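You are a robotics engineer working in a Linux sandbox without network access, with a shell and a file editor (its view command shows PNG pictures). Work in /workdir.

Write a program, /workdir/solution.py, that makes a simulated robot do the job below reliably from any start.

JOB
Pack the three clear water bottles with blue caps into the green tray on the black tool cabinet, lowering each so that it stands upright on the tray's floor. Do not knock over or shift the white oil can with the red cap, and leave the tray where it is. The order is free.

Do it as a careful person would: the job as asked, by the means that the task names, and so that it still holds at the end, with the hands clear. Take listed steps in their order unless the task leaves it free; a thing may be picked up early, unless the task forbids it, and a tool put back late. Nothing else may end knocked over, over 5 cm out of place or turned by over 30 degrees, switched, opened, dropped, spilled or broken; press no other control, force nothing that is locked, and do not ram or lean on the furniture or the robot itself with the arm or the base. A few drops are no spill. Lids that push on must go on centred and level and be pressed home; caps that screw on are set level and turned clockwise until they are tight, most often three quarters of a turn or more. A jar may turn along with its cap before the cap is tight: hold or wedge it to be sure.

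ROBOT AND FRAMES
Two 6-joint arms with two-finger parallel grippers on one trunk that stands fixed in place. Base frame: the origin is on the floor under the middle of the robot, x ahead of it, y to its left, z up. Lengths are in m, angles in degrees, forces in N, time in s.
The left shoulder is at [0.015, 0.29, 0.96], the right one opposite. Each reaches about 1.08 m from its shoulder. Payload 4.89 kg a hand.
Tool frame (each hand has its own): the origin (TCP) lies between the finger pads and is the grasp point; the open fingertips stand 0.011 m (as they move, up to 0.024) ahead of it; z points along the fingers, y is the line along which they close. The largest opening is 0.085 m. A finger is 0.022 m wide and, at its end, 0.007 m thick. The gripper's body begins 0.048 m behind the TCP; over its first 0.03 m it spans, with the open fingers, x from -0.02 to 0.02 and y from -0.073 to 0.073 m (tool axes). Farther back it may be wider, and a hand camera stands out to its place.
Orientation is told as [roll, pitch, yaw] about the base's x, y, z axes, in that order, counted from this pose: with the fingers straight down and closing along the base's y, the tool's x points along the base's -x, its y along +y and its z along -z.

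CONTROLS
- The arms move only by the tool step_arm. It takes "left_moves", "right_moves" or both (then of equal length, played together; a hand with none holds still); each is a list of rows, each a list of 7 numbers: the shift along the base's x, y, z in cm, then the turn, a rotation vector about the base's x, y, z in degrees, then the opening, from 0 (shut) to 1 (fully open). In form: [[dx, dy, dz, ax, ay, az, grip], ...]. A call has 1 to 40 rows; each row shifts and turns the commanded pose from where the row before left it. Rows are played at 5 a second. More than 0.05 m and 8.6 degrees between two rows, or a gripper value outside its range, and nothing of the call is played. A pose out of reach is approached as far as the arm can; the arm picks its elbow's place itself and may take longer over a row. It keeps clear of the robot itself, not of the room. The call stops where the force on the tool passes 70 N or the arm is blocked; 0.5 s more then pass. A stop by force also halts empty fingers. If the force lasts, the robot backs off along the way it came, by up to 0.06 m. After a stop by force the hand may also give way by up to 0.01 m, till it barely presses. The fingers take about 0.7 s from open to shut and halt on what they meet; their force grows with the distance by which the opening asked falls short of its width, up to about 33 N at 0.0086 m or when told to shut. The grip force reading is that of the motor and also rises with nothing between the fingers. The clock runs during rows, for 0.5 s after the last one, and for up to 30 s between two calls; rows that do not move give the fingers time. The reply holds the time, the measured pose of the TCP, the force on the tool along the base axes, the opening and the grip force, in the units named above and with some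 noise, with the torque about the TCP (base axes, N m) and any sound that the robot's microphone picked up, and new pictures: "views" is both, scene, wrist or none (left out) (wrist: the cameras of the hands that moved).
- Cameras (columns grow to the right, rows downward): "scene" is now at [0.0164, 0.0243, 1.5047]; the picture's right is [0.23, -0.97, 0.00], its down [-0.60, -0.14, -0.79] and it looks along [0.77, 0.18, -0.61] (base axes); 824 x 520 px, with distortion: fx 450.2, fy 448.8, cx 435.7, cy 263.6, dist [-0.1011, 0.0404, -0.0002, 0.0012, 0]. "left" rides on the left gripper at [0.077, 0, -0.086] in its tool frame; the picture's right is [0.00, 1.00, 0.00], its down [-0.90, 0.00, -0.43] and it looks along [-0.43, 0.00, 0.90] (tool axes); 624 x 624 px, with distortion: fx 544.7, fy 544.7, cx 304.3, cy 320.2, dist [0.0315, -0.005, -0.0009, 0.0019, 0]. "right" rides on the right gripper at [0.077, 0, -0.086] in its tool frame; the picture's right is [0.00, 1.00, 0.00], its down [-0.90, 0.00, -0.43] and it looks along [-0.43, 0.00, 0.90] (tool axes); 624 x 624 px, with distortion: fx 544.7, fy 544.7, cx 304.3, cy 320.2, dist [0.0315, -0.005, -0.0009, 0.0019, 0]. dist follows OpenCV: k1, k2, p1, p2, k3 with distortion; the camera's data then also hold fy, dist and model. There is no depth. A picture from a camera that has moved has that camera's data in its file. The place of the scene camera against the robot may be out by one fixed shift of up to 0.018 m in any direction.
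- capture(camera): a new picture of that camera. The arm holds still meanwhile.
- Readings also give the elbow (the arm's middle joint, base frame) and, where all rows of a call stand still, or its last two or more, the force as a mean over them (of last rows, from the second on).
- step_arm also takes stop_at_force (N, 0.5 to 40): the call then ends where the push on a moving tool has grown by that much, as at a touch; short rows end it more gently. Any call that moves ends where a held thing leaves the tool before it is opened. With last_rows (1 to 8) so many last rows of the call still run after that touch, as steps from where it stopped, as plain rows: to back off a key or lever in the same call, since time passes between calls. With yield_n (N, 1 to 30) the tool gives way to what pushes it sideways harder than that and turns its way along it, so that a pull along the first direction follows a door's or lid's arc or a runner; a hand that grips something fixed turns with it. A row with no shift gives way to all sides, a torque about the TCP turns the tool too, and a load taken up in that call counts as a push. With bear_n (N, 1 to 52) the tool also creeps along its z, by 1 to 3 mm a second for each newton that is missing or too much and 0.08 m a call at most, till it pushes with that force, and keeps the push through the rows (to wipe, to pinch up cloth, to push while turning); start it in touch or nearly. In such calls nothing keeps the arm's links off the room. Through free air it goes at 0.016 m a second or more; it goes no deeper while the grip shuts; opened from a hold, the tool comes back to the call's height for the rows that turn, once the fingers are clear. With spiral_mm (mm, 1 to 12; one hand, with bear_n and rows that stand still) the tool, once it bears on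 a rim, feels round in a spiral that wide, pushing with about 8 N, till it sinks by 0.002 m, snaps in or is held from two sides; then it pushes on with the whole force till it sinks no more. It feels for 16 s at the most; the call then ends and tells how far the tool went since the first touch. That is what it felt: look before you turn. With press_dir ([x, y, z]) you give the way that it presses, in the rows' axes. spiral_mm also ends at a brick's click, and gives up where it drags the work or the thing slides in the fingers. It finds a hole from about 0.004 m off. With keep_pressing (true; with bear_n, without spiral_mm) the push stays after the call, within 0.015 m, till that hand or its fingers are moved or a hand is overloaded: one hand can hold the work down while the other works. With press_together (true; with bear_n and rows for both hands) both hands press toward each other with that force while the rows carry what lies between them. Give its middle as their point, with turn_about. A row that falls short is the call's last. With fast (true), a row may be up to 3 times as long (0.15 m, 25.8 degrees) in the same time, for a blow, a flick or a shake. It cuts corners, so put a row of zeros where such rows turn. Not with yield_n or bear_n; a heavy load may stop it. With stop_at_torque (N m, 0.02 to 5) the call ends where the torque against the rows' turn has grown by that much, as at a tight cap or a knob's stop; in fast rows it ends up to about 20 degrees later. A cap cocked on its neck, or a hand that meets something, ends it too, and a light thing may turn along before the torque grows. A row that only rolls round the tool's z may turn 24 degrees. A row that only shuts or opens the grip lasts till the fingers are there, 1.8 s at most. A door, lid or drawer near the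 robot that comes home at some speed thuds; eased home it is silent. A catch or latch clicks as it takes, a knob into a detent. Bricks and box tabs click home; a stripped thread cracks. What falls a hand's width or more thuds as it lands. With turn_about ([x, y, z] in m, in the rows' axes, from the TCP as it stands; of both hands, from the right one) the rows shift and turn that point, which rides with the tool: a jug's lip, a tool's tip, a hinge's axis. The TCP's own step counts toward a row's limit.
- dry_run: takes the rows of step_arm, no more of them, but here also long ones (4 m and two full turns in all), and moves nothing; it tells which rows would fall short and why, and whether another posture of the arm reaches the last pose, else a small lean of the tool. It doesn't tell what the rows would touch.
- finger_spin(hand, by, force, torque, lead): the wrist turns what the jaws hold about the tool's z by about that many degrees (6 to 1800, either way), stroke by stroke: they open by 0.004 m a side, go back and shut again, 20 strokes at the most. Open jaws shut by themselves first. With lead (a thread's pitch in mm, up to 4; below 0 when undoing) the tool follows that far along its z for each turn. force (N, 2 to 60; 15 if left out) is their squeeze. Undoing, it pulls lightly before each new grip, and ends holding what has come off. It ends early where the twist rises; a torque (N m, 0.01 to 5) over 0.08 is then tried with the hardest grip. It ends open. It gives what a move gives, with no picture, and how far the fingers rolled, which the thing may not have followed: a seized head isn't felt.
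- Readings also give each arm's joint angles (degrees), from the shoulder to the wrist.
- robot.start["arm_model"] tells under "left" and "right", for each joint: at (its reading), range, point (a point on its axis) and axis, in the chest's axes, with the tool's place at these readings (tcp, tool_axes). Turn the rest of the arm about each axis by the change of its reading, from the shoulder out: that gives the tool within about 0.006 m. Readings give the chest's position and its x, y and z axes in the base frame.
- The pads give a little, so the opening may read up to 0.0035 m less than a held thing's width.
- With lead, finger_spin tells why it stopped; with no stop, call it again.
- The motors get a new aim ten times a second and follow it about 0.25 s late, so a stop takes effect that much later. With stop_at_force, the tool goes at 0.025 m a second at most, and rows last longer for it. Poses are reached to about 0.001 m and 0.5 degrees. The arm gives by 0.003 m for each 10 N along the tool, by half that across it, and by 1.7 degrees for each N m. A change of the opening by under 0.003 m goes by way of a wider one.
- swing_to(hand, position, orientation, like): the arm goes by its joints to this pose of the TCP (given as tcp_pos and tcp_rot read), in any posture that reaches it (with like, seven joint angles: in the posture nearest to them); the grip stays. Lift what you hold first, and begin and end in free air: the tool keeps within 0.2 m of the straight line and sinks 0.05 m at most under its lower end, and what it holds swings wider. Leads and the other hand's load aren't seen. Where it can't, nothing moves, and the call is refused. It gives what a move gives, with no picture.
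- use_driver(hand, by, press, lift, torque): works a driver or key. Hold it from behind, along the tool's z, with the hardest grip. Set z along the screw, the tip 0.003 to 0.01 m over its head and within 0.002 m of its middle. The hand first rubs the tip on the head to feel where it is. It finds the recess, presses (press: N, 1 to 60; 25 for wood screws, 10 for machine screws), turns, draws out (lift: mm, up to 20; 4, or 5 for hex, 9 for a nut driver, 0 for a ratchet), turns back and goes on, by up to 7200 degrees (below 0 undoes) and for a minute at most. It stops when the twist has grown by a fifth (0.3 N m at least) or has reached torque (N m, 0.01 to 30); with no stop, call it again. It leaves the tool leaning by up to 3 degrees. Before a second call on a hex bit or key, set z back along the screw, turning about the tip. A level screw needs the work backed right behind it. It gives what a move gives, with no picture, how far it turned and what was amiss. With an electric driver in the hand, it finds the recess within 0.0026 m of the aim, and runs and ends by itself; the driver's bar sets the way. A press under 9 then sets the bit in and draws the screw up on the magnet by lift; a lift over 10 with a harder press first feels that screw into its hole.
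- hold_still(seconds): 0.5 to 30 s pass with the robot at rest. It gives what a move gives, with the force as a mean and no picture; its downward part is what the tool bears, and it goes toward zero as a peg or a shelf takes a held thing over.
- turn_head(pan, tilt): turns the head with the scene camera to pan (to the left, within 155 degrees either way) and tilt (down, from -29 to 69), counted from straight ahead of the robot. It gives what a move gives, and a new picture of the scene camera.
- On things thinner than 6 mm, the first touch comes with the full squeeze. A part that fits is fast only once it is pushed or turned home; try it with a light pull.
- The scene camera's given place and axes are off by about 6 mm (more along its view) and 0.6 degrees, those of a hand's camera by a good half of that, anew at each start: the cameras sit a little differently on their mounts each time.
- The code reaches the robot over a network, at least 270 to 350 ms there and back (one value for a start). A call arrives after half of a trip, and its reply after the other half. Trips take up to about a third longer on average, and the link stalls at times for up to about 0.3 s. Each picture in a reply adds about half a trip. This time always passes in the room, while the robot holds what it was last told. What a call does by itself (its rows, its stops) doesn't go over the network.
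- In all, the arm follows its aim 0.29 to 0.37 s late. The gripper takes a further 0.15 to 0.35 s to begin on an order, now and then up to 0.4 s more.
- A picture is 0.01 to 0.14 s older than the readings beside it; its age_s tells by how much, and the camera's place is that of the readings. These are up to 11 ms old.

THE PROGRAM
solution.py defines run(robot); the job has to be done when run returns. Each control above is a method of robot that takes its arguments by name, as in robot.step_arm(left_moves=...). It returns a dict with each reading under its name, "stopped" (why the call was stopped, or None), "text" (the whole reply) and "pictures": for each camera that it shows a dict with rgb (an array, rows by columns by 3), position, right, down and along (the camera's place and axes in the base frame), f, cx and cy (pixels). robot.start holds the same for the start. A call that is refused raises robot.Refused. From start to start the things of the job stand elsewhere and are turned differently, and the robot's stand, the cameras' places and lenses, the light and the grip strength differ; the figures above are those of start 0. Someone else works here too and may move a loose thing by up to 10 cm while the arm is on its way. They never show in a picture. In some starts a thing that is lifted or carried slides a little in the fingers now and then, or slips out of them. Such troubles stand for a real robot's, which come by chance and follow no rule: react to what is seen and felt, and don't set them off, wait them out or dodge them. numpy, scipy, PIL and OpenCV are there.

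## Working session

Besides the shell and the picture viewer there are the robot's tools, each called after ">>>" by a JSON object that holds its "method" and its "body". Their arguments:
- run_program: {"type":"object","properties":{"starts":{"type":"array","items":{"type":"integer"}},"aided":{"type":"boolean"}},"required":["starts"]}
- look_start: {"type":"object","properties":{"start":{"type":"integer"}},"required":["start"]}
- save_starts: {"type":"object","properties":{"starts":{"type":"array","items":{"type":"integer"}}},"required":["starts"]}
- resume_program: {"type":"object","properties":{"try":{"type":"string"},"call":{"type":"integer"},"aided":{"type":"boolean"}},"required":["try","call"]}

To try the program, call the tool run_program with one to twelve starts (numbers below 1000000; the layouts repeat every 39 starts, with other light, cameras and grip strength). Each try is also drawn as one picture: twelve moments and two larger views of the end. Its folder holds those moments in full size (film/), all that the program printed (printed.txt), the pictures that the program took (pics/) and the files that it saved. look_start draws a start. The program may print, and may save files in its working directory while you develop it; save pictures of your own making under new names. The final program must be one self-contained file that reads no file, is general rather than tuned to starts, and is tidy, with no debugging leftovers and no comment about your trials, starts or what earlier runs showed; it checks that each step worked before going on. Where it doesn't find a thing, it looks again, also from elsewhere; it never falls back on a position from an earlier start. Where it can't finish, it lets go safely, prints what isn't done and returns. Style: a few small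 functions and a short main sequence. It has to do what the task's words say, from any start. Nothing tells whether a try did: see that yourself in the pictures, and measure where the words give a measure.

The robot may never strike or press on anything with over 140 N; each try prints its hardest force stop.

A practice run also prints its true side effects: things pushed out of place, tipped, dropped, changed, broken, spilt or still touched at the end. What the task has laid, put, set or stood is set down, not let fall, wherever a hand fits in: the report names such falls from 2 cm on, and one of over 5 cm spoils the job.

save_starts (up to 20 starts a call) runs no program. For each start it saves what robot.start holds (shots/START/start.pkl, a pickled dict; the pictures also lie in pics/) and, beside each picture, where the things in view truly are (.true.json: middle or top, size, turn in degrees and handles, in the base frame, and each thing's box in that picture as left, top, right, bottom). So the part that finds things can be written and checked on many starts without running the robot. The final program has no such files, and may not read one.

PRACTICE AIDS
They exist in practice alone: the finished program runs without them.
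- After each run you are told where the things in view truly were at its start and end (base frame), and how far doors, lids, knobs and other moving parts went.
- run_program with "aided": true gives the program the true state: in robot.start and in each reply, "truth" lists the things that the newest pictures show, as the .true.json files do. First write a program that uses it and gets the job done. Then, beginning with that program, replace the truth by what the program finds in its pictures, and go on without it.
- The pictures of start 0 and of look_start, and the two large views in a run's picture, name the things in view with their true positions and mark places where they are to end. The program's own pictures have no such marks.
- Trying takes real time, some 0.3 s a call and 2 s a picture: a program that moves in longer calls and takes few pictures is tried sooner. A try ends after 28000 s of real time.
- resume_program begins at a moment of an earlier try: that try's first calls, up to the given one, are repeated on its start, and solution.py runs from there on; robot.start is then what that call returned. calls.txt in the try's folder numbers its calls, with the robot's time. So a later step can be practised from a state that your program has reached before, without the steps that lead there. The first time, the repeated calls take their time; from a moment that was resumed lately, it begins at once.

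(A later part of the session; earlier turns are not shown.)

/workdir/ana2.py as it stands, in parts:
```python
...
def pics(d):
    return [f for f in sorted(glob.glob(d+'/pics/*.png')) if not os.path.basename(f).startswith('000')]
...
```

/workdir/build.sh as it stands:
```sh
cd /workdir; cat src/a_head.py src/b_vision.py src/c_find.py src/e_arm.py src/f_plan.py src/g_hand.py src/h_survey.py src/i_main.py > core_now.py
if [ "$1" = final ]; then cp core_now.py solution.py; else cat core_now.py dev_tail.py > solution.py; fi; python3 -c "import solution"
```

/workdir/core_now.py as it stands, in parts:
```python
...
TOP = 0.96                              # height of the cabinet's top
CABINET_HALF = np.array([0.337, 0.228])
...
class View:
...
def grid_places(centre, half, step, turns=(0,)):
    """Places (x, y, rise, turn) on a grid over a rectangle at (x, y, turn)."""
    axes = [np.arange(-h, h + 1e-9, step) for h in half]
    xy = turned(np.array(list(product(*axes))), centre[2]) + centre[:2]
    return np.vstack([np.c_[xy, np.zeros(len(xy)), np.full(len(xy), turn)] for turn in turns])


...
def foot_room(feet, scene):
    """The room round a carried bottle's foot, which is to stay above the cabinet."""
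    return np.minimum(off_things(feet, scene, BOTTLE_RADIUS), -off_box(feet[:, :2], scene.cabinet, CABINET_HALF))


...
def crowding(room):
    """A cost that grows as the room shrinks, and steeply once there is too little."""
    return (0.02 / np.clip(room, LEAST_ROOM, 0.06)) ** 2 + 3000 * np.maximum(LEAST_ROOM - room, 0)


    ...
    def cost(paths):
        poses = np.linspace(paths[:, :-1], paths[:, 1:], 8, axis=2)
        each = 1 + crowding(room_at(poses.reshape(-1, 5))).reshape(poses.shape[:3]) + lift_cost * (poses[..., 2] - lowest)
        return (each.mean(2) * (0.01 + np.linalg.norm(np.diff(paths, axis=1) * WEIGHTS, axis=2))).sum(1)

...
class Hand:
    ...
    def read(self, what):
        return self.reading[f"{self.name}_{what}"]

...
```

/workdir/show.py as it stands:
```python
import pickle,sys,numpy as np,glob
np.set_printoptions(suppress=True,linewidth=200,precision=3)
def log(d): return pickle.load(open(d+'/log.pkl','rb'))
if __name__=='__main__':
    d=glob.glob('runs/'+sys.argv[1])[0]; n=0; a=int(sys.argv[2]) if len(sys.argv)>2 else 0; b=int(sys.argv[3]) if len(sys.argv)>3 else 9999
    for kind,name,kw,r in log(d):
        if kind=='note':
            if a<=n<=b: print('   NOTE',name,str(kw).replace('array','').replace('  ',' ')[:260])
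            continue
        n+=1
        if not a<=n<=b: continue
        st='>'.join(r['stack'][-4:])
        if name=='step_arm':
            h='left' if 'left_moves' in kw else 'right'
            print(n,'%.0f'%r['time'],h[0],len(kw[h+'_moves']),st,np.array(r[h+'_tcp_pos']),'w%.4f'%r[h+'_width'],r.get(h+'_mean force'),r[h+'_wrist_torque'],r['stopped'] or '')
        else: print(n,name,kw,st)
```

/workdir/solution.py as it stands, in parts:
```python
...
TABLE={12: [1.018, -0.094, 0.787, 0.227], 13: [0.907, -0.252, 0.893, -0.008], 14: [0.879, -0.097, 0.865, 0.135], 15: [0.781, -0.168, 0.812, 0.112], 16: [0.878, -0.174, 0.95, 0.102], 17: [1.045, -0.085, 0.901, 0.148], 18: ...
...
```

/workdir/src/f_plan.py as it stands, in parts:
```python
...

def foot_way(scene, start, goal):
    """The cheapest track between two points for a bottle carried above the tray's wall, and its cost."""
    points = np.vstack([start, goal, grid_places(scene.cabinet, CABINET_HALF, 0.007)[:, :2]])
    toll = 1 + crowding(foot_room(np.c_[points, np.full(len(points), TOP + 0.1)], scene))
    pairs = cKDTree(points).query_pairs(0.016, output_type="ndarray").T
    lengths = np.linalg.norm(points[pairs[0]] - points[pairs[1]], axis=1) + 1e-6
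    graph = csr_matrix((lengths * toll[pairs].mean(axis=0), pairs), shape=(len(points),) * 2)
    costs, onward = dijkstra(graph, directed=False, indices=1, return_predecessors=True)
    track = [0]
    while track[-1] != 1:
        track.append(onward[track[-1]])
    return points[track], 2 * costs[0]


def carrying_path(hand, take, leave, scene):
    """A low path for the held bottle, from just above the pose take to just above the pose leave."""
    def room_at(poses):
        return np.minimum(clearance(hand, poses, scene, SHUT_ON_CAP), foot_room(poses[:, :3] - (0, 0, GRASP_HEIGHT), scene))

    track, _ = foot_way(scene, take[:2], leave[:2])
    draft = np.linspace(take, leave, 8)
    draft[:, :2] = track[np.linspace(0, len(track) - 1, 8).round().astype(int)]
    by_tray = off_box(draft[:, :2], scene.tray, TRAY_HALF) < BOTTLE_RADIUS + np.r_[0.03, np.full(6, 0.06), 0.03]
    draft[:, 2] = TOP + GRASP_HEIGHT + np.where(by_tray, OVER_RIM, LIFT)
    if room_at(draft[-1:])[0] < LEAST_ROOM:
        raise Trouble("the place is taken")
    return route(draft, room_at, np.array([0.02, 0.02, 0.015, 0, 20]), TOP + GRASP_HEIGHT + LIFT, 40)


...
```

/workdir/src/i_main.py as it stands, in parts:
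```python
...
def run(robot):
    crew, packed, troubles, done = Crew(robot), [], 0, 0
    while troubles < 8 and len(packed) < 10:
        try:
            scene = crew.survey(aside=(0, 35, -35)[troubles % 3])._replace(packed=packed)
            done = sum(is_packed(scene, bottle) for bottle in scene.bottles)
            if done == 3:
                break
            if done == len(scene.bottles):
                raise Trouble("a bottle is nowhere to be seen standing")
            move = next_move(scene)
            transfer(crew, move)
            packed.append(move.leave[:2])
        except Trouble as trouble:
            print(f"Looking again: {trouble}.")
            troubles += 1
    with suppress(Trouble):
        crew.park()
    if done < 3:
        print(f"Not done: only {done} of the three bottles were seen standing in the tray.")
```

>>> {"method": "run_program", "body": {"starts": [12,13,14,15,16,17,18,19,20,21,22,23], "aided": true}}

```text
start 12: the program ran to its end; ended at 519 s after 133 calls; force stops 0; side effects: none; picture: runs/013_start12/film.png
truly, at the start (base frame, m): water bottle middle [1.018, -0.094, 1.066], turned 125.0 degrees; pass tray top [0.787, 0.227, 0.964], turned 51.0 degrees; water bottle middle [0.622, 0.105, 1.066], turned -152.0 degrees; water bottle middle [0.525, 0.221, 1.066], turned -141.0 degrees; penetrating oil can middle [0.772, 0.162, 1.045], turned 51.0 degrees; lid middle [0.525, 0.221, 1.17], turned -141.0 degrees; lid middle [0.622, 0.105, 1.17], turned -152.0 degrees; lid middle [0.772, 0.162, 1.117], turned 51.0 degrees; top tool cabinet drawer middle [0.743, 0.036, 0.872], slid to 0.0 (shut 0.0, open 0.375)
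truly, at the end (base frame, m): water bottle middle [0.826, 0.223, 1.07], turned 155.0 degrees; water bottle middle [0.756, 0.236, 1.07], turned -139.0 degrees; water bottle middle [0.805, 0.297, 1.07], turned -136.0 degrees; penetrating oil can middle [0.772, 0.162, 1.045], turned 51.0 degrees
truly, parts that move: top tool cabinet drawer slides from 0 (shut) to 375 (open) mm: 0 at the start, 0 to 0 on the way, 0 at the end; scan spray bottle trigger turns from 0 (shut) to 20 (open) degrees: -0 at the start, -0 to -0 on the way, -0 at the end; second tool cabinet drawer slides from 0 (shut) to 375 (open) mm: 0 at the start, 0 to 0 on the way, 0 at the end
case 12
Looking again: the bottle is not where it was.

start 13: the program ran to its end; ended at 58 s after 11 calls; force stops 0; side effects: none; picture: runs/013_start13/film.png
truly, at the start (base frame, m): water bottle middle [0.907, -0.252, 1.066], turned 47.0 degrees; pass tray top [0.893, -0.008, 0.964], turned -138.0 degrees; water bottle middle [0.679, 0.082, 1.066], turned 127.0 degrees; water bottle middle [0.824, 0.143, 1.066], turned -26.0 degrees; penetrating oil can middle [0.918, 0.055, 1.045], turned -138.0 degrees; lid middle [0.679, 0.082, 1.17], turned 127.0 degrees; lid middle [0.824, 0.143, 1.17], turned -26.0 degrees
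truly, at the end (base frame, m): water bottle middle [0.907, -0.252, 1.066], turned 47.0 degrees; pass tray top [0.893, -0.008, 0.964], turned -138.0 degrees; water bottle middle [0.679, 0.082, 1.066], turned 127.0 degrees; water bottle middle [0.824, 0.143, 1.066], turned -26.0 degrees; penetrating oil can middle [0.918, 0.055, 1.045], turned -138.0 degrees; lid middle [0.907, -0.252, 1.17], turned 47.0 degrees
case 13
                         ~~~~~^^^^^^^^^^^^^^^^^
  File "solution.py", line 526, in steps
    rest = 0.98 * min((option[0] for option in steps(others | {slot})), default=0)
                                               ~~~~~^^^^^^^^^^^^^^^^^
  File "solution.py", line 527, in steps
    rest += foot_way(among(others), places[bottle], places[slot])[1]
            ~~~~~~~~^^^^^^^^^^^^^^^^^^^^^^^^^^^^^^^^^^^^^^^^^^^^^
  File "solution.py", line 471, in foot_way
    track.append(onward[track[-1]])
                 ~~~~~~^^^^^^^^^^^
IndexError: index -9999 is out of bounds for axis 0 with size 6404

start 14: the program ran to its end; ended at 531 s after 146 calls; force stops 0; side effects: none; picture: runs/013_start14/film.png
truly, at the start (base frame, m): water bottle middle [0.879, -0.097, 1.066], turned 127.0 degrees; pass tray top [0.865, 0.135, 0.964], turned -110.0 degrees; water bottle middle [0.557, 0.211, 1.066], turned 109.0 degrees; water bottle middle [0.812, 0.407, 1.066], turned -11.0 degrees; penetrating oil can middle [0.857, 0.202, 1.045], turned -110.0 degrees; lid middle [0.557, 0.211, 1.17], turned 109.0 degrees; lid middle [0.857, 0.202, 1.117], turned -110.0 degrees
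truly, at the end (base frame, m): water bottle middle [0.871, 0.066, 1.07], turned 152.0 degrees; water bottle middle [0.826, 0.128, 1.07], turned 99.0 degrees; water bottle middle [0.901, 0.141, 1.07], turned -60.0 degrees; penetrating oil can middle [0.857, 0.202, 1.045], turned -110.0 degrees
truly, parts that move: top tool cabinet drawer slides from 0 (shut) to 375 (open) mm: 0 at the start, 0 to 0 on the way, 0 at the end; second tool cabinet drawer slides from 0 (shut) to 375 (open) mm: 0 at the start, 0 to 0 on the way, 0 at the end
case 14
drop at [ 0.814  0.408  1.181 45.    -5.   ] 0.14000507246191743
Looking again: the bottle does not hang in the fingers.

start 15: the program ran to its end; ended at 528 s after 149 calls; force stops 0; side effects: none; picture: runs/013_start15/film.png
truly, at the start (base frame, m): water bottle middle [0.781, -0.168, 1.066], turned -87.0 degrees; pass tray top [0.812, 0.112, 0.964], turned -168.0 degrees; water bottle middle [0.49, 0.175, 1.066], turned 162.0 degrees; water bottle middle [0.719, 0.333, 1.066], turned 81.0 degrees; penetrating oil can middle [0.865, 0.153, 1.045], turned -168.0 degrees; lid middle [0.49, 0.175, 1.17], turned 162.0 degrees; lid middle [0.865, 0.153, 1.117], turned -168.0 degrees; parts tray middle [0.812, 0.112, 0.982], turned -168.0 degrees
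truly, at the end (base frame, m): water bottle middle [0.838, 0.08, 1.07], turned -57.0 degrees; pass tray top [0.812, 0.112, 0.964], turned -168.0 degrees; water bottle middle [0.756, 0.069, 1.07], turned 129.0 degrees; water bottle middle [0.789, 0.139, 1.07], turned 71.0 degrees; penetrating oil can middle [0.864, 0.153, 1.045], turned -168.0 degrees
truly, parts that move: top tool cabinet drawer slides from 0 (shut) to 375 (open) mm: 0 at the start, 0 to 0 on the way, 0 at the end; second tool cabinet drawer slides from 0 (shut) to 375 (open) mm: 0 at the start, 0 to 0 on the way, 0 at the end
case 15
drop at [ 0.805 -0.108  1.181 35.    45.713] 0.13337661630437975
Looking again: the bottle does not hang in the fingers.

start 16: the program ran to its end; ended at 566 s after 150 calls; force stops 0; side effects: none; picture: runs/013_start16/film.png
truly, at the start (base frame, m): water bottle middle [0.878, -0.174, 1.066], turned -74.0 degrees; water bottle middle [0.698, 0.054, 1.066], turned -154.0 degrees; water bottle middle [0.617, 0.303, 1.066], turned -49.0 degrees; penetrating oil can middle [1.015, 0.118, 1.045], turned 167.0 degrees; lid middle [0.617, 0.303, 1.17], turned -49.0 degrees; lid middle [0.698, 0.054, 1.17], turned -154.0 degrees
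truly, at the end (base frame, m): water bottle middle [0.962, 0.065, 1.07], turned -84.0 degrees; pass tray top [0.95, 0.103, 0.964], turned 167.0 degrees; water bottle middle [0.886, 0.085, 1.07], turned -165.0 degrees; water bottle middle [0.94, 0.139, 1.07], turned -67.0 degrees; penetrating oil can middle [1.015, 0.118, 1.045], turned 167.0 degrees
truly, parts that move: top tool cabinet drawer slides from 0 (shut) to 375 (open) mm: 0 at the start, 0 to 0 on the way, 0 at the end; second tool cabinet drawer slides from 0 (shut) to 375 (open) mm: 0 at the start, 0 to 0 on the way, 0 at the end
case 16
drop at [ 9.2900e-01 -1.6000e-02  1.2280e+00  2.0000e+01  4.5929e+01] 0.03869477651825666
Looking again: the bottle does not hang in the fingers.
Looking again: the tray and the can do not show clearly.

start 17: the program ran to its end; ended at 480 s after 140 calls; force stops 0; side effects: stock water was dropped, not set down; water bottle was let fall 5 cm into its place; picture: runs/013_start17/film.png
truly, at the start (base frame, m): water bottle middle [1.045, -0.085, 1.066], turned 11.0 degrees; pass tray top [0.901, 0.148, 0.964], turned -80.0 degrees; water bottle middle [0.778, -0.018, 1.066], turned 171.0 degrees; water bottle middle [0.649, 0.211, 1.066], turned 114.0 degrees; penetrating oil can middle [0.861, 0.202, 1.045], turned -80.0 degrees; lid middle [0.649, 0.211, 1.17], turned 114.0 degrees; lid middle [0.861, 0.202, 1.117], turned -80.0 degrees; lid middle [0.778, -0.018, 1.17], turned 171.0 degrees
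truly, at the end (base frame, m): water bottle middle [0.943, 0.091, 1.07], turned 31.0 degrees; water bottle middle [0.931, 0.173, 1.07], turned -169.0 degrees; water bottle middle [0.875, 0.124, 1.07], turned 85.0 degrees; penetrating oil can middle [0.861, 0.202, 1.045], turned -80.0 degrees
truly, parts that move: top tool cabinet drawer slides from 0 (shut) to 375 (open) mm: 0 at the start, 0 to 0 on the way, 0 at the end; second tool cabinet drawer slides from 0 (shut) to 375 (open) mm: 0 at the start, 0 to 0 on the way, 0 at the end; scan spray bottle trigger turns from 0 (shut) to 20 (open) degrees: -0 at the start, -0 to -0 on the way, -0 at the end
case 17
drop at [ 0.874  0.121  1.224 40.    40.   ] -0.04855685580958037
Looking again: the bottle does not hang in the fingers.

start 18: the program ran to its end; ended at 436 s after 119 calls; force stops 0; side effects: none; picture: runs/013_start18/film.png
truly, at the start (base frame, m): water bottle middle [1.001, 0.172, 1.066], turned 11.0 degrees; pass tray top [0.759, 0.086, 0.964], turned -129.0 degrees; water bottle middle [0.675, 0.239, 1.066], turned 148.0 degrees; water bottle middle [0.779, 0.32, 1.066], turned 1.0 degrees; penetrating oil can middle [0.774, 0.152, 1.045], turned -129.0 degrees; lid middle [0.675, 0.239, 1.17], turned 148.0 degrees; lid middle [0.779, 0.32, 1.17], turned 1.0 degrees; lid middle [0.774, 0.152, 1.117], turned -129.0 degrees
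truly, at the end (base frame, m): water bottle middle [0.795, 0.078, 1.07], turned -65.0 degrees; water bottle middle [0.742, 0.02, 1.07], turned 128.0 degrees; water bottle middle [0.718, 0.093, 1.07], turned -34.0 degrees; penetrating oil can middle [0.774, 0.152, 1.045], turned -129.0 degrees
truly, parts that move: top tool cabinet drawer slides from 0 (shut) to 375 (open) mm: 0 at the start, 0 to 0 on the way, 0 at the end; second tool cabinet drawer slides from 0 (shut) to 375 (open) mm: 0 at the start, 0 to 0 on the way, 0 at the end
case 18
slide

start 19: the program ran to its end; ended at 602 s after 162 calls; force stops 0; side effects: none; picture: runs/013_start19/film.png
truly, at the start (base frame, m): water bottle middle [0.839, -0.189, 1.066], turned -160.0 degrees; pass tray top [0.777, 0.004, 0.964], turned 16.0 degrees; water bottle middle [0.492, 0.127, 1.066], turned -133.0 degrees; water bottle middle [0.705, 0.231, 1.066], turned -92.0 degrees; penetrating oil can middle [0.728, -0.042, 1.045], turned 16.0 degrees; lid middle [0.492, 0.127, 1.17], turned -133.0 degrees; lid middle [0.705, 0.231, 1.17], turned -92.0 degrees
truly, at the end (base frame, m): water bottle middle [0.809, -0.02, 1.07], turned -110.0 degrees; pass tray top [0.777, 0.004, 0.964], turned 16.0 degrees; water bottle middle [0.751, 0.03, 1.07], turned -147.0 degrees; water bottle middle [0.826, 0.053, 1.07], turned -107.0 degrees; penetrating oil can middle [0.728, -0.042, 1.045], turned 16.0 degrees
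truly, parts that move: top tool cabinet drawer slides from 0 (shut) to 375 (open) mm: 0 at the start, 0 to 0 on the way, 0 at the end; second tool cabinet drawer slides from 0 (shut) to 375 (open) mm: 0 at the start, 0 to 0 on the way, 0 at the end
case 19
Looking again: the bottle met something on its way down.

start 20: the program ran to its end; ended at 522 s after 147 calls; force stops 0; side effects: none; picture: runs/013_start20/film.png
truly, at the start (base frame, m): water bottle middle [0.894, -0.163, 1.066], turned -144.0 degrees; pass tray top [0.847, 0.081, 0.964], turned 38.0 degrees; water bottle middle [0.478, 0.161, 1.066], turned 67.0 degrees; water bottle middle [0.765, 0.255, 1.066], turned 145.0 degrees; penetrating oil can middle [0.818, 0.02, 1.045], turned 38.0 degrees; lid middle [0.478, 0.161, 1.17], turned 67.0 degrees; lid middle [0.765, 0.255, 1.17], turned 145.0 degrees; lid middle [0.818, 0.02, 1.117], turned 38.0 degrees
truly, at the end (base frame, m): water bottle middle [0.884, 0.066, 1.07], turned -114.0 degrees; water bottle middle [0.811, 0.097, 1.07], turned 39.0 degrees; water bottle middle [0.873, 0.143, 1.07], turned 144.0 degrees; penetrating oil can middle [0.818, 0.02, 1.045], turned 38.0 degrees
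truly, parts that move: top tool cabinet drawer slides from 0 (shut) to 375 (open) mm: 0 at the start, 0 to 0 on the way, 0 at the end; second tool cabinet drawer slides from 0 (shut) to 375 (open) mm: 0 at the start, 0 to 0 on the way, 0 at the end; scan spray bottle trigger turns from 0 (shut) to 20 (open) degrees: -0 at the start, -0 to -0 on the way, -0 at the end
case 20

start 21: the program ran to its end; ended at 530 s after 146 calls; force stops 0; side effects: none; picture: runs/013_start21/film.png
truly, at the start (base frame, m): water bottle middle [0.93, -0.036, 1.066], turned -71.0 degrees; pass tray top [0.839, 0.224, 0.964], turned -46.0 degrees; water bottle middle [0.606, 0.066, 1.066], turned 25.0 degrees; water bottle middle [0.614, 0.247, 1.066], turned -8.0 degrees; penetrating oil can middle [0.776, 0.246, 1.045], turned -46.0 degrees; lid middle [0.614, 0.247, 1.17], turned -8.0 degrees; lid middle [0.606, 0.066, 1.17], turned 25.0 degrees; lid middle [0.776, 0.246, 1.117], turned -46.0 degrees
truly, at the end (base frame, m): water bottle middle [0.832, 0.182, 1.07], turned -51.0 degrees; pass tray top [0.839, 0.224, 0.964], turned -46.0 degrees; water bottle middle [0.905, 0.202, 1.07], turned 49.0 degrees; water bottle middle [0.852, 0.258, 1.07], turned 4.0 degrees; penetrating oil can middle [0.776, 0.246, 1.045], turned -46.0 degrees
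truly, parts that move: top tool cabinet drawer slides from 0 (shut) to 375 (open) mm: 0 at the start, 0 to 0 on the way, 0 at the end; second tool cabinet drawer slides from 0 (shut) to 375 (open) mm: 0 at the start, 0 to 0 on the way, 0 at the end
case 21
drop at [  0.905   0.201   1.225  45.    -30.   ] -0.04852407493061185
Looking again: the bottle does not hang in the fingers.

start 22: the program ran to its end; ended at 430 s after 119 calls; force stops 0; side effects: none; picture: runs/013_start22/film.png
truly, at the start (base frame, m): water bottle middle [1.04, -0.087, 1.066], turned -148.0 degrees; pass tray top [0.844, 0.207, 0.964], turned 56.0 degrees; water bottle middle [0.632, 0.264, 1.066], turned -126.0 degrees; water bottle middle [0.729, 0.398, 1.066], turned -93.0 degrees; penetrating oil can middle [0.835, 0.141, 1.045], turned 56.0 degrees; lid middle [0.632, 0.264, 1.17], turned -126.0 degrees; lid middle [0.729, 0.398, 1.17], turned -93.0 degrees
truly, at the end (base frame, m): water bottle middle [0.806, 0.206, 1.07], turned -123.0 degrees; water bottle middle [0.883, 0.204, 1.07], turned -121.0 degrees; water bottle middle [0.852, 0.272, 1.07], turned -123.0 degrees; penetrating oil can middle [0.835, 0.141, 1.045], turned 56.0 degrees
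truly, parts that move: top tool cabinet drawer slides from 0 (shut) to 375 (open) mm: 0 at the start, 0 to 0 on the way, 0 at the end; second tool cabinet drawer slides from 0 (shut) to 375 (open) mm: 0 at the start, 0 to 0 on the way, 0 at the end; scan spray bottle trigger turns from 0 (shut) to 20 (open) degrees: -0 at the start, -0 to -0 on the way, -0 at the end
case 22

start 23: the program ran to its end; ended at 550 s after 138 calls; force stops 0; side effects: none; picture: runs/013_start23/film.png
truly, at the start (base frame, m): water bottle middle [0.923, -0.176, 1.066], turned 65.0 degrees; pass tray top [0.713, 0.073, 0.964], turned 141.0 degrees; water bottle middle [0.556, 0.262, 1.066], turned 15.0 degrees; water bottle middle [0.887, 0.272, 1.066], turned -146.0 degrees; penetrating oil can middle [0.779, 0.059, 1.045], turned 141.0 degrees; lid middle [0.556, 0.262, 1.17], turned 15.0 degrees
truly, at the end (base frame, m): water bottle middle [0.708, 0.035, 1.07], turned 68.0 degrees; water bottle middle [0.652, 0.085, 1.07], turned 10.0 degrees; water bottle middle [0.723, 0.11, 1.07], turned -171.0 degrees; penetrating oil can middle [0.779, 0.059, 1.045], turned 141.0 degrees
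truly, parts that move: top tool cabinet drawer slides from 0 (shut) to 375 (open) mm: 0 at the start, 0 to 0 on the way, 0 at the end; second tool cabinet drawer slides from 0 (shut) to 375 (open) mm: 0 at the start, 0 to 0 on the way, 0 at the end; scan spray bottle trigger turns from 0 (shut) to 20 (open) degrees: -0 at the start, -0 to -0 on the way, -0 at the end
case 23
Looking again: something has been moved.
```

```bash
cd /workdir && python3 show.py 013_start17 95 140 | grep -v capture | cut -c1-170; echo; python3 show.py 013_start21 25 75 | grep -v capture | cut -c1-170
```

```text
   NOTE held [-1.5 -6.4]
97 335 r 4 watch_load>straight>follow>play [0.648 0.212 1.186] w0.0308 [0.06, 0.07, -5.46] [0.01, -0.02, 0.02] 
98 339 r 13 carry>straight>follow>play [0.697 0.179 1.187] w0.0308 [0.06, -0.27, -5.22] [-0.02, -0.01, 0.02] 
   NOTE held [-3.6 0.7]
101 342 r 4 watch_load>straight>follow>play [0.697 0.181 1.181] w0.0308 [0.04, -0.06, -5.23] [0.03, 0.02, -0.04] 
102 346 r 13 carry>straight>follow>play [0.746 0.149 1.213] w0.0308 [0.32, -0.1, -5.03] [0.03, -0.03, 0.02] 
   NOTE held [-3.4 1. ]
105 352 r 13 carry>straight>follow>play [0.807 0.124 1.232] w0.0308 [-0.26, 0.02, -5.22] [0.01, -0.01, 0.02] 
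   NOTE held [-3.5 0.8]
108 358 r 12 carry>straight>follow>play [0.875 0.121 1.223] w0.0308 [0.05, -0.08, -4.93] [0.0, -0.03, -0.01] 
109 362 r 10 transfer>carry>watch_load>rows [0.875 0.121 1.224] w0.0001 [-0.22, 0.02, -0.49] [-0.03, 0.01, 0.0] 
110 364 r 5 transfer>withdraw>grip>play [0.875 0.121 1.224] w0.0551 [-0.11, 0.07, -0.08] [-0.01, 0.0, 0.01] 
111 368 r 12 withdraw>straight>follow>play [0.843 0.097 1.289] w0.0551 [-0.02, -0.16, 0.01] [-0.04, -0.01, -0.01] 
112 376 r 28 withdraw>travel>follow>play [ 0.44  -0.399  1.471] w0.0551 [0.07, -0.04, -0.06] [-0.01, 0.02, 0.03] 
114 386 l 22 look_at>travel>follow>play [0.71  0.253 1.3  ] w0.0847 [0.16, 0.18, 0.02] [-0.01, -0.03, 0.0] 
   NOTE scene (([ 0.854,  0.057, -43.484]), ([ 0.902, 0.147, 99.656]), ([0.861, 0.202]), [([0.874, 0.12 ]), ([0.932, 0.172]), ([0.945, 0.09 ])], ())
   NOTE move ('right', ([ 0.874, 0.12 , 1.17 , 40.  , 40.  ]), ([ 0.874, 0.121, 1.17 , 40.  , 40.  ]), (([ 0.854,  0.057, -43.484]), ([ 0.902, 0.147, 99.656]), ([0.861, 0
116 400 l 21 park>travel>follow>play [0.441 0.4   1.47 ] w0.0847 [0.34, -0.2, -0.27] [0.0, 0.02, -0.01] 
117 409 r 29 transfer>travel>follow>play [0.842 0.097 1.234] w0.0551 [0.1, 0.07, -0.07] [0.0, -0.02, -0.01] 
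120 413 r 8 grasp>straight>follow>play [0.855 0.109 1.202] w0.0551 [0.25, 0.12, -0.23] [-0.03, -0.01, -0.04] 
122 417 r 8 grasp>straight>follow>play [0.873 0.122 1.171] w0.0551 [0.09, 0.05, 0.01] [-0.03, 0.0, 0.0] 
124 419 r 3 grasp>straight>follow>play [0.872 0.12  1.172] w0.0551 [0.16, -0.06, 0.05] [0.01, -0.01, -0.01] 
125 422 r 5 transfer>grasp>grip>play [0.872 0.12  1.172] w0.0307 [0.03, -0.22, -0.06] [-0.02, -0.02, 0.0] 
   NOTE held [-0.2 -1.1]
127 426 r 10 carry>straight>follow>play [0.874 0.121 1.225] w0.0307 [-0.1, 0.02, -5.02] [0.02, -0.03, 0.0] 
   NOTE held [-0.4 -1. ]
130 429 r 3 carry>straight>follow>play [0.874 0.122 1.225] w0.0307 [0.02, -0.04, -5.25] [0.04, 0.03, 0.01] 
   NOTE held [-0.4 -1. ]
133 437 r 35 transfer>transfer>set_down>play [0.875 0.123 1.172] w0.0307 None [-0.02, 0.01, -0.03] stopped in row 29 (right hand): the force on the tool changed by as muc
134 439 r 5 transfer>withdraw>grip>play [0.875 0.123 1.173] w0.0554 [-0.07, -0.36, 0.07] [-0.03, 0.01, 0.02] 
135 442 r 12 withdraw>straight>follow>play [0.844 0.095 1.237] w0.0561 [-0.04, -0.1, -0.04] [0.01, 0.0, -0.01] 
136 451 r 28 withdraw>travel>follow>play [ 0.44  -0.401  1.47 ] w0.0561 [-0.32, -0.21, -0.05] [-0.01, 0.01, 0.01] 
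138 464 l 21 look_at>travel>follow>play [0.71  0.256 1.3  ] w0.0847 [-0.05, -0.01, -0.32] [0.03, 0.03, 0.02] 
   NOTE scene (([ 0.855,  0.056, -43.352]), ([ 0.902, 0.147, 99.469]), ([0.861, 0.202]), [([0.876, 0.123]), ([0.945, 0.09 ]), ([0.932, 0.172])], ())
140 480 l 23 park>travel>follow>play [0.442 0.4   1.469] w0.0847 [-0.26, 0.07, 0.32] [-0.01, 0.02, 0.03] 

25 105 l 14 carry>straight>follow>play [0.686 0.093 1.181] w0.0306 [0.13, 0.03, -5.04] [0.01, 0.02, 0.01] 
   NOTE held [ 1.1 -1.1]
28 112 l 14 carry>straight>follow>play [0.756 0.109 1.222] w0.0306 [0.14, 0.12, -5.08] [0.01, 0.0, -0.01] 
   NOTE held [ 1.5 -0.2]
31 119 l 14 carry>straight>follow>play [0.835 0.148 1.236] w0.0306 [0.24, -0.17, -5.0] [-0.03, 0.01, -0.06] 
   NOTE held [ 1.6 -1.2]
34 126 l 14 carry>straight>follow>play [0.904 0.201 1.224] w0.0306 [-0.11, -0.42, -5.36] [0.0, 0.0, 0.03] 
35 130 l 10 transfer>carry>watch_load>rows [0.904 0.201 1.224] w0.0001 [-0.05, 0.02, -0.46] [-0.03, -0.01, -0.02] 
36 132 l 5 transfer>withdraw>grip>play [0.904 0.201 1.224] w0.0552 [-0.31, 0.11, 0.08] [0.01, -0.01, -0.02] 
37 136 l 12 withdraw>straight>follow>play [0.869 0.221 1.289] w0.0552 [0.06, 0.2, -0.03] [0.01, -0.01, -0.01] 
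38 144 l 25 withdraw>travel>follow>play [0.439 0.4   1.47 ] w0.0552 [-0.12, 0.04, 0.04] [-0.01, 0.0, 0.01] 
40 153 l 5 survey>look_at>grip>play [0.439 0.4   1.47 ] w0.0851 [-0.01, 0.05, 0.11] [-0.02, 0.03, 0.02] 
41 159 l 20 look_at>travel>follow>play [0.639 0.316 1.3  ] w0.0851 [-0.03, 0.16, 0.23] [-0.01, 0.02, 0.0] 
43 168 l 20 park>travel>follow>play [0.439 0.4   1.47 ] w0.0851 [-0.03, -0.27, 0.14] [0.02, 0.05, 0.0] 
44 175 r 24 look_at>travel>follow>play [ 0.778 -0.191  1.299] w0.0854 [0.12, 0.02, 0.03] [0.0, 0.0, -0.03] 
   NOTE scene (([ 0.818,  0.106, -44.422]), ([ 0.84 ,  0.223, 134.344]), ([0.776, 0.245]), [([0.909, 0.199]), ([0.614, 0.246]), ([ 0.93 , -0.036])], ())
   NOTE move ('left', ([ 0.909,  0.199,  1.17 , 50.  , -25.  ]), ([ 0.905,  0.201,  1.17 , 50.  , -25.  ]), (([ 0.818,  0.106, -44.422]), ([ 0.84 ,  0.223, 134.344]), ([0
46 206 r 24 park>travel>follow>play [ 0.44  -0.4    1.469] w0.0854 [-0.03, -0.06, 0.31] [0.03, 0.02, -0.05] 
47 208 l 5 transfer>transfer>grip>play [0.439 0.4   1.47 ] w0.0551 [-0.21, -0.09, 0.06] [-0.04, -0.02, -0.02] 
48 216 l 24 transfer>travel>follow>play [0.871 0.216 1.234] w0.0551 [0.08, -0.26, 0.12] [0.0, -0.04, 0.0] 
51 221 l 8 grasp>straight>follow>play [0.888 0.208 1.202] w0.0551 [-0.14, -0.1, 0.05] [-0.02, 0.01, -0.02] 
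53 224 l 8 grasp>straight>follow>play [0.906 0.2   1.17 ] w0.0551 [0.12, -0.28, 0.25] [0.02, -0.02, 0.01] 
55 227 l 3 grasp>straight>follow>play [0.906 0.2   1.17 ] w0.0551 [-0.13, 0.1, -0.05] [-0.02, -0.01, 0.0] 
56 229 l 5 transfer>grasp>grip>play [0.906 0.2   1.17 ] w0.0306 [0.16, 0.4, 0.17] [-0.05, 0.0, 0.0] 
   NOTE held [1.3 1.7]
58 233 l 10 carry>straight>follow>play [0.908 0.199 1.225] w0.0306 [0.14, 0.04, -5.0] [-0.02, 0.01, -0.01] 
   NOTE held [1.5 0.6]
61 237 l 3 carry>straight>follow>play [0.904 0.201 1.225] w0.0306 [0.2, -0.29, -5.72] [-0.07, 0.0, -0.03] 
   NOTE held [1.3 1.4]
64 246 l 35 transfer>transfer>set_down>play [0.904 0.202 1.17 ] w0.0306 None [0.03, 0.02, -0.02] stopped in row 30 (left hand): the force on the tool changed by as much a
65 248 l 5 transfer>withdraw>grip>play [0.904 0.201 1.17 ] w0.0561 [0.03, -0.01, 0.19] [0.02, -0.03, -0.01] 
66 251 l 12 withdraw>straight>follow>play [0.868 0.218 1.235] w0.0561 [-0.27, 0.13, 0.09] [0.02, -0.01, -0.02] 
67 259 l 24 withdraw>travel>follow>play [0.44  0.4   1.471] w0.0561 [0.29, -0.08, -0.11] [0.02, -0.03, 0.0] 
69 268 l 5 survey>look_at>grip>play [0.44  0.4   1.471] w0.0846 [-0.24, -0.18, 0.03] [0.04, 0.0, -0.01] 
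70 274 l 20 look_at>travel>follow>play [0.639 0.313 1.3  ] w0.0846 [0.07, 0.01, -0.35] [0.02, 0.02, -0.02] 
72 282 l 20 park>travel>follow>play [0.44  0.399 1.47 ] w0.0846 [-0.29, 0.28, -0.46] [0.01, -0.02, 0.01] 
73 289 r 24 look_at>travel>follow>play [ 0.779 -0.192  1.299] w0.0854 [0.24, 0.13, 0.06] [-0.02, -0.02, -0.01] 
   NOTE scene (([ 0.818,  0.106, -44.219]), ([ 0.84 ,  0.222, 134.344]), ([0.776, 0.245]), [([0.907, 0.201]), ([0.614, 0.245]), ([ 0.93 , -0.036])], ())
   NOTE move ('left', ([ 0.614,  0.245,  1.166, 40.  , -30.  ]), ([ 0.851,  0.258,  1.17 , 40.  , -20.  ]), (([ 0.818,  0.106, -44.219]), ([ 0.84 ,  0.222, 134.344]), ([0
75 311 r 23 park>travel>follow>play [ 0.44  -0.4    1.468] w0.0854 [0.01, -0.01, -0.17] [-0.02, -0.03, 0.02] 
```

```bash
cd /workdir && python3 show.py 013_start16 1 60 | grep -v held | cut -c1-150 | tail -32; python3 t_n.py '013_start18' 
```

```text
31 130 r 14 carry>straight>follow>play [ 0.929 -0.016  1.228] w0.0306 [0.25, -0.06, -3.92] [-0.01, 0.01, -0.01] 
32 134 r 10 transfer>carry>watch_load>rows [ 0.928 -0.016  1.228] w0.0001 [0.08, 0.04, -0.58] [0.01, 0.0, 0.01] 
33 136 r 5 transfer>withdraw>grip>play [ 0.928 -0.016  1.228] w0.0549 [0.12, 0.11, 0.0] [-0.01, -0.01, -0.01] 
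34 140 r 12 withdraw>straight>follow>play [ 0.901 -0.045  1.293] w0.0549 [-0.05, -0.34, -0.04] [-0.01, -0.06, 0.01] 
35 148 r 29 withdraw>travel>follow>play [ 0.441 -0.401  1.47 ] w0.0549 [0.03, 0.18, -0.15] [0.02, 0.02, 0.02] 
36 capture {'camera': 'scene'} _s>survey>seek_tray>view
37 157 r 5 survey>look_at>grip>play [ 0.441 -0.401  1.47 ] w0.0850 [0.05, 0.12, -0.04] [0.01, 0.01, -0.01] 
38 165 r 27 look_at>travel>follow>play [ 0.819 -0.07   1.299] w0.0850 [-0.05, -0.12, 0.14] [0.02, 0.01, 0.02] 
39 capture {'camera': 'right'} _s>survey>look_at>view
40 172 r 16 look_at>travel>follow>play [0.563 0.093 1.3  ] w0.0850 [0.38, 0.09, -0.1] [-0.01, 0.0, 0.01] 
41 capture {'camera': 'right'} _s>survey>look_at>view
42 181 r 28 park>travel>follow>play [ 0.441 -0.399  1.469] w0.0850 [-0.21, -0.08, 0.26] [0.01, -0.03, 0.0] 
43 187 l 22 look_at>travel>follow>play [0.52  0.178 1.301] w0.0850 [0.16, -0.09, 0.21] [0.04, 0.01, -0.03] 
44 capture {'camera': 'left'} _s>survey>look_at>view
   NOTE scene (([ 0.81 ,  0.101, -45.594]), ([ 0.95 ,  0.102, 167.438]), ([1.015, 0.118]), [([ 0.931, -0.016]), ([0.617, 0.303]), ([0.698, 0.054])], (
   NOTE move ('right', ([ 0.931, -0.016, 1.166, 20.  , 55.  ]), ([ 0.96 , 0.066, 1.17 , 20.  , 45.  ]), (([ 0.81 ,  0.101, -45.594]), ([ 0.95 ,  0.102
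45 221 l 21 park>travel>follow>play [0.441 0.4   1.47 ] w0.0850 [-0.13, 0.06, 0.08] [0.01, 0.0, 0.01] 
46 229 r 29 transfer>travel>follow>play [ 0.907 -0.05   1.231] w0.0850 [-0.04, 0.07, 0.21] [-0.01, 0.05, 0.0] 
47 capture {'camera': 'scene'} transfer>transfer>grasp>view
48 capture {'camera': 'right'} transfer>grasp>aim>view
49 234 r 8 grasp>straight>follow>play [ 0.919 -0.033  1.198] w0.0850 [0.16, 0.05, -0.07] [0.0, -0.02, -0.01] 
50 capture {'camera': 'right'} transfer>grasp>aim>view
51 238 r 8 grasp>straight>follow>play [ 0.93  -0.017  1.166] w0.0850 [0.16, 0.04, -0.22] [0.06, 0.0, -0.03] 
52 capture {'camera': 'right'} transfer>grasp>aim>view
53 240 r 3 grasp>straight>follow>play [ 0.93  -0.015  1.166] w0.0850 [0.28, 0.06, 0.0] [-0.03, -0.02, 0.02] 
54 243 r 5 transfer>grasp>grip>play [ 0.93  -0.015  1.166] w0.0308 [0.13, -0.04, 0.06] [0.0, 0.04, 0.0] 
55 capture {'camera': 'right'} transfer>transfer>carry>view
56 247 r 10 carry>straight>follow>play [ 0.931 -0.016  1.224] w0.0308 [-0.13, -0.12, -4.21] [0.0, 0.01, 0.02] 
57 capture {'camera': 'right'} carry>watch_load>watch_load>view
58 capture {'camera': 'scene'} carry>watch_load>watch_load>view
59 252 r 10 carry>straight>follow>play [0.943 0.022 1.236] w0.0308 [-0.02, 0.17, -4.0] [0.0, 0.04, -0.01] 
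60 capture {'camera': 'right'} carry>watch_load>watch_load>view
18 18 err2 F0.6 dz8 h1/-10** | dz-0 h1/-1 | dz0 h-1/-1 case 18
slide
```

```bash
cd /workdir && python3 - <<'E'
p='/workdir/src/f_plan.py'; s=open(p).read()
old=s[s.index('def foot_way'):s.index('def carrying_path')]
new='''def foot_way(scene, start, goal):
    """The cheapest track between two points for a bottle carried above the tray's wall, and its cost."""
    points = grid_places(scene.cabinet, CABINET_HALF, 0.007)[:, :2]
    toll = 1 + crowding(foot_room(np.c_[points, np.full(len(points), TOP + 0.1)], scene))
    tree = cKDTree(points)
    pairs, (first, last) = tree.query_pairs(0.016, output_type="ndarray").T, tree.query([start, goal])[1]
    lengths = np.linalg.norm(points[pairs[0]] - points[pairs[1]], axis=1)
    graph = csr_matrix((lengths * toll[pairs].mean(axis=0), pairs), shape=(len(points),) * 2)
    costs, onward = dijkstra(graph, directed=False, indices=last, return_predecessors=True)
    track = [first]
    while track[-1] != last:
        track.append(onward[track[-1]])
    return np.vstack([start, points[track], goal]), 2 * costs[first]


'''
open(p,'w').write(s.replace(old,new))
p='/workdir/src/i_main.py'; s=open(p).read()
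s=s.replace('''            packed.append(move.leave[:2])
''','''            packed.append(move.leave[:2])
            troubles = 0
''').replace("while troubles < 8 and","while troubles < 6 and")
open(p,'w').write(s)
E
sh build.sh; python3 t_p.py 0 2 7 34 &
cd /workdir; python3 - <<'E'
from ana2 import *
from PIL import Image
d='runs/013_start16'; P=iter(pics(d)); out=[]; prev=None
for kind,name,kw,r in log(d):
    if kind=='note': prev=None; continue
    for c in r['pictures']:
        f=next(P)
        if 'seek_tray' in r['stack']: prev='head'
        elif prev=='head': out.append(f); prev=None
print(out)
Image.fromarray(np.hstack([np.array(Image.open(f).convert('RGB').resize((400,400))) for f in out[1:]])).save('v/s16.png')
E
wait
```

```text
['runs/013_start16/pics/008_left.png', 'runs/013_start16/pics/056_right.png', 'runs/013_start16/pics/095_right.png', 'runs/013_start16/pics/138_right.png', 'runs/013_start16/pics/144_left.png', 'runs/013_start16/pics/177_left.png']
 0 | l  p45 h -20  -45 L0.41 hi0.24 z0.071 r11 | r  p35 h  35   50 L0.22 hi0.15 z0.067 r14 | l  p35 h -35  -60 L0.16 hi0.13 z0.070 r12  22s
 2 | l  p45 h -35  -50 L0.20 hi0.18 z0.071 r14 | r  p55 h  40   35 L0.12 hi0.12 z0.070 r12 | l  p40 h -15  -50 L0.26 hi0.11 z0.070 r11  17s
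 7 | r  p30 h  40   45 L0.24 hi0.20 z0.070 r11 | l  p45 h -15  -30 L0.25 hi0.13 z0.068 r12 | r  p35 h  60   35 L0.36 hi0.11 z0.068 r12  18s
34 | l  p40 h -30  -60 L0.19 hi0.11 z0.071 r14 | l  p55 h  -5  -30 L0.27 hi0.12 z0.067 r11 | r  p30 h  80   40 L0.32 hi0.24 z0.065 r12  17s
```

View /workdir/v/s16.png

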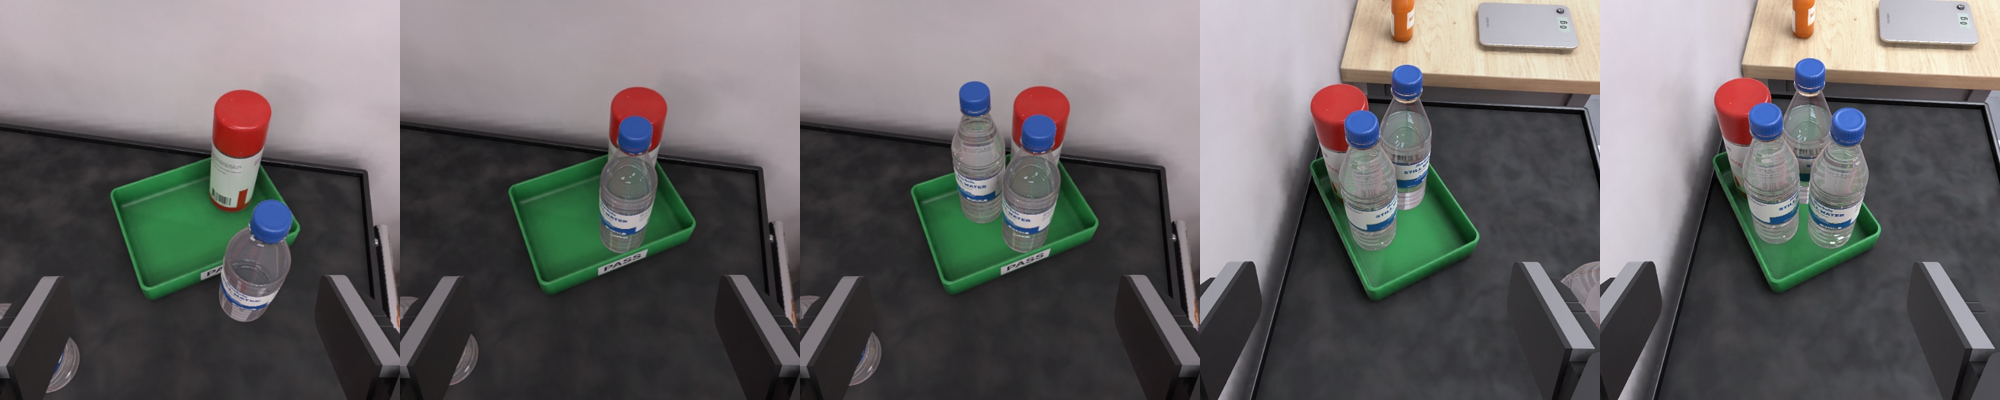

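```bash
cd /workdir && grep -n "troubles" src/i_main.py && sed -n '/^def foot_way/,/^def carrying_path/p' src/f_plan.py && sh build.sh && grep -c "TABLE" solution.py; python3 -m pyflakes core_now.py 2>&1 | head; awk 'length>120' core_now.py | wc -l; python3 -c "print([39*(1700+97*i)+k for i,k in enumerate(range(12,24))])"
```

```text
110:    crew, packed, troubles, done = Crew(robot), [], 0, 0
111:    while troubles < 6 and len(packed) < 10:
113:            scene = crew.survey(aside=(0, 35, -35)[troubles % 3])._replace(packed=packed)
122:            troubles = 0
125:            troubles += 1
def foot_way(scene, start, goal):
    """The cheapest track between two points for a bottle carried above the tray's wall, and its cost."""
    points = grid_places(scene.cabinet, CABINET_HALF, 0.007)[:, :2]
    toll = 1 + crowding(foot_room(np.c_[points, np.full(len(points), TOP + 0.1)], scene))
    tree = cKDTree(points)
    pairs, (first, last) = tree.query_pairs(0.016, output_type="ndarray").T, tree.query([start, goal])[1]
    lengths = np.linalg.norm(points[pairs[0]] - points[pairs[1]], axis=1)
    graph = csr_matrix((lengths * toll[pairs].mean(axis=0), pairs), shape=(len(points),) * 2)
    costs, onward = dijkstra(graph, directed=False, indices=last, return_predecessors=True)
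    track = [first]
    while track[-1] != last:
        track.append(onward[track[-1]])
    return np.vstack([start, points[track], goal]), 2 * costs[first]


def carrying_path(hand, take, leave, scene):
0
python3.13: No module named pyflakes
11
[66312, 70096, 73880, 77664, 81448, 85232, 89016, 92800, 96584, 100368, 104152, 107936]
```

>>> {"method": "run_program", "body": {"starts": [66312,70096,73880,77664,81448,85232,89016,92800,96584,100368,104152,107936]}}

```text
start 66312: the simulator could not run this start; take another

start 70096: the program ran to its end; ended at 431 s after 108 calls; force stops 0; side effects: none; picture: runs/014_start70096/film.png
truly, at the start (base frame, m): water bottle middle [0.907, -0.252, 1.066], turned 47.0 degrees; pass tray top [0.893, -0.008, 0.964], turned -138.0 degrees; water bottle middle [0.679, 0.082, 1.066], turned 127.0 degrees; water bottle middle [0.824, 0.143, 1.066], turned -26.0 degrees; penetrating oil can middle [0.918, 0.055, 1.045], turned -138.0 degrees; lid middle [0.679, 0.082, 1.17], turned 127.0 degrees; lid middle [0.824, 0.143, 1.17], turned -26.0 degrees
truly, at the end (base frame, m): water bottle middle [0.868, -0.074, 1.07], turned 58.0 degrees; pass tray top [0.893, -0.008, 0.964], turned -138.0 degrees; water bottle middle [0.927, -0.022, 1.07], turned 117.0 degrees; water bottle middle [0.856, 0.003, 1.07], turned -57.0 degrees; penetrating oil can middle [0.918, 0.055, 1.045], turned -138.0 degrees
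truly, parts that move: top tool cabinet drawer slides from 0 (shut) to 375 (open) mm: 0 at the start, 0 to 0 on the way, 0 at the end; second tool cabinet drawer slides from 0 (shut) to 375 (open) mm: 0 at the start, 0 to 0 on the way, 0 at the end

start 73880: the program ran to its end; ended at 467 s after 118 calls; force stops 0; side effects: none; picture: runs/014_start73880/film.png
truly, at the start (base frame, m): water bottle middle [0.879, -0.097, 1.066], turned 127.0 degrees; pass tray top [0.865, 0.135, 0.964], turned -110.0 degrees; water bottle middle [0.557, 0.211, 1.066], turned 109.0 degrees; water bottle middle [0.812, 0.407, 1.066], turned -11.0 degrees; penetrating oil can middle [0.857, 0.202, 1.045], turned -110.0 degrees; lid middle [0.557, 0.211, 1.17], turned 109.0 degrees
truly, at the end (base frame, m): water bottle middle [0.873, 0.064, 1.07], turned 152.0 degrees; water bottle middle [0.827, 0.125, 1.07], turned 97.0 degrees; water bottle middle [0.904, 0.139, 1.07], turned -61.0 degrees; penetrating oil can middle [0.857, 0.202, 1.045], turned -110.0 degrees
truly, parts that move: top tool cabinet drawer slides from 0 (shut) to 375 (open) mm: 0 at the start, 0 to 0 on the way, 0 at the end; second tool cabinet drawer slides from 0 (shut) to 375 (open) mm: 0 at the start, 0 to 0 on the way, 0 at the end

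start 77664: the program ran to its end; ended at 458 s after 117 calls; force stops 0; side effects: none; picture: runs/014_start77664/film.png
truly, at the start (base frame, m): water bottle middle [0.781, -0.168, 1.066], turned -87.0 degrees; pass tray top [0.812, 0.112, 0.964], turned -168.0 degrees; water bottle middle [0.49, 0.175, 1.066], turned 162.0 degrees; water bottle middle [0.719, 0.333, 1.066], turned 81.0 degrees; penetrating oil can middle [0.865, 0.153, 1.045], turned -168.0 degrees; lid middle [0.49, 0.175, 1.17], turned 162.0 degrees
truly, at the end (base frame, m): water bottle middle [0.84, 0.079, 1.07], turned -56.0 degrees; pass tray top [0.812, 0.112, 0.964], turned -168.0 degrees; water bottle middle [0.762, 0.065, 1.07], turned 132.0 degrees; water bottle middle [0.792, 0.137, 1.07], turned 71.0 degrees; penetrating oil can middle [0.864, 0.153, 1.045], turned -168.0 degrees
truly, parts that move: top tool cabinet drawer slides from 0 (shut) to 375 (open) mm: 0 at the start, 0 to 0 on the way, 0 at the end; second tool cabinet drawer slides from 0 (shut) to 375 (open) mm: 0 at the start, 0 to 0 on the way, 0 at the end

start 81448: the simulator could not run this start; take another

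start 85232: the simulator could not run this start; take another

start 89016: the program ran to its end; ended at 482 s after 117 calls; force stops 0; side effects: none; picture: runs/014_start89016/film.png
truly, at the start (base frame, m): water bottle middle [1.001, 0.172, 1.066], turned 11.0 degrees; pass tray top [0.759, 0.086, 0.964], turned -129.0 degrees; water bottle middle [0.675, 0.239, 1.066], turned 148.0 degrees; water bottle middle [0.779, 0.32, 1.066], turned 1.0 degrees; penetrating oil can middle [0.774, 0.152, 1.045], turned -129.0 degrees; lid middle [0.675, 0.239, 1.17], turned 148.0 degrees; lid middle [0.779, 0.32, 1.17], turned 1.0 degrees; lid middle [0.774, 0.152, 1.117], turned -129.0 degrees; parts tray middle [0.759, 0.086, 0.982], turned -129.0 degrees
truly, at the end (base frame, m): water bottle middle [0.798, 0.078, 1.07], turned -64.0 degrees; water bottle middle [0.746, 0.017, 1.07], turned 128.0 degrees; water bottle middle [0.723, 0.088, 1.07], turned -42.0 degrees; penetrating oil can middle [0.774, 0.152, 1.045], turned -129.0 degrees
truly, parts that move: top tool cabinet drawer slides from 0 (shut) to 375 (open) mm: 0 at the start, 0 to 0 on the way, 0 at the end; second tool cabinet drawer slides from 0 (shut) to 375 (open) mm: 0 at the start, 0 to 0 on the way, 0 at the end

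start 92800: the program ran to its end; ended at 447 s after 115 calls; force stops 0; side effects: none; picture: runs/014_start92800/film.png
truly, at the start (base frame, m): water bottle middle [0.839, -0.189, 1.066], turned -160.0 degrees; pass tray top [0.777, 0.004, 0.964], turned 16.0 degrees; water bottle middle [0.492, 0.127, 1.066], turned -133.0 degrees; water bottle middle [0.705, 0.231, 1.066], turned -92.0 degrees; penetrating oil can middle [0.728, -0.042, 1.045], turned 16.0 degrees; lid middle [0.492, 0.127, 1.17], turned -133.0 degrees
truly, at the end (base frame, m): water bottle middle [0.812, -0.017, 1.07], turned -105.0 degrees; water bottle middle [0.753, 0.03, 1.07], turned -147.0 degrees; water bottle middle [0.829, 0.055, 1.07], turned -106.0 degrees; penetrating oil can middle [0.728, -0.042, 1.045], turned 16.0 degrees
truly, parts that move: top tool cabinet drawer slides from 0 (shut) to 375 (open) mm: 0 at the start, 0 to 0 on the way, 0 at the end; second tool cabinet drawer slides from 0 (shut) to 375 (open) mm: 0 at the start, 0 to 0 on the way, 0 at the end

start 96584: the simulator could not run this start; take another

start 100368: the simulator could not run this start; take another

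start 104152: the simulator could not run this start; take another

start 107936: the simulator could not run this start; take another
```

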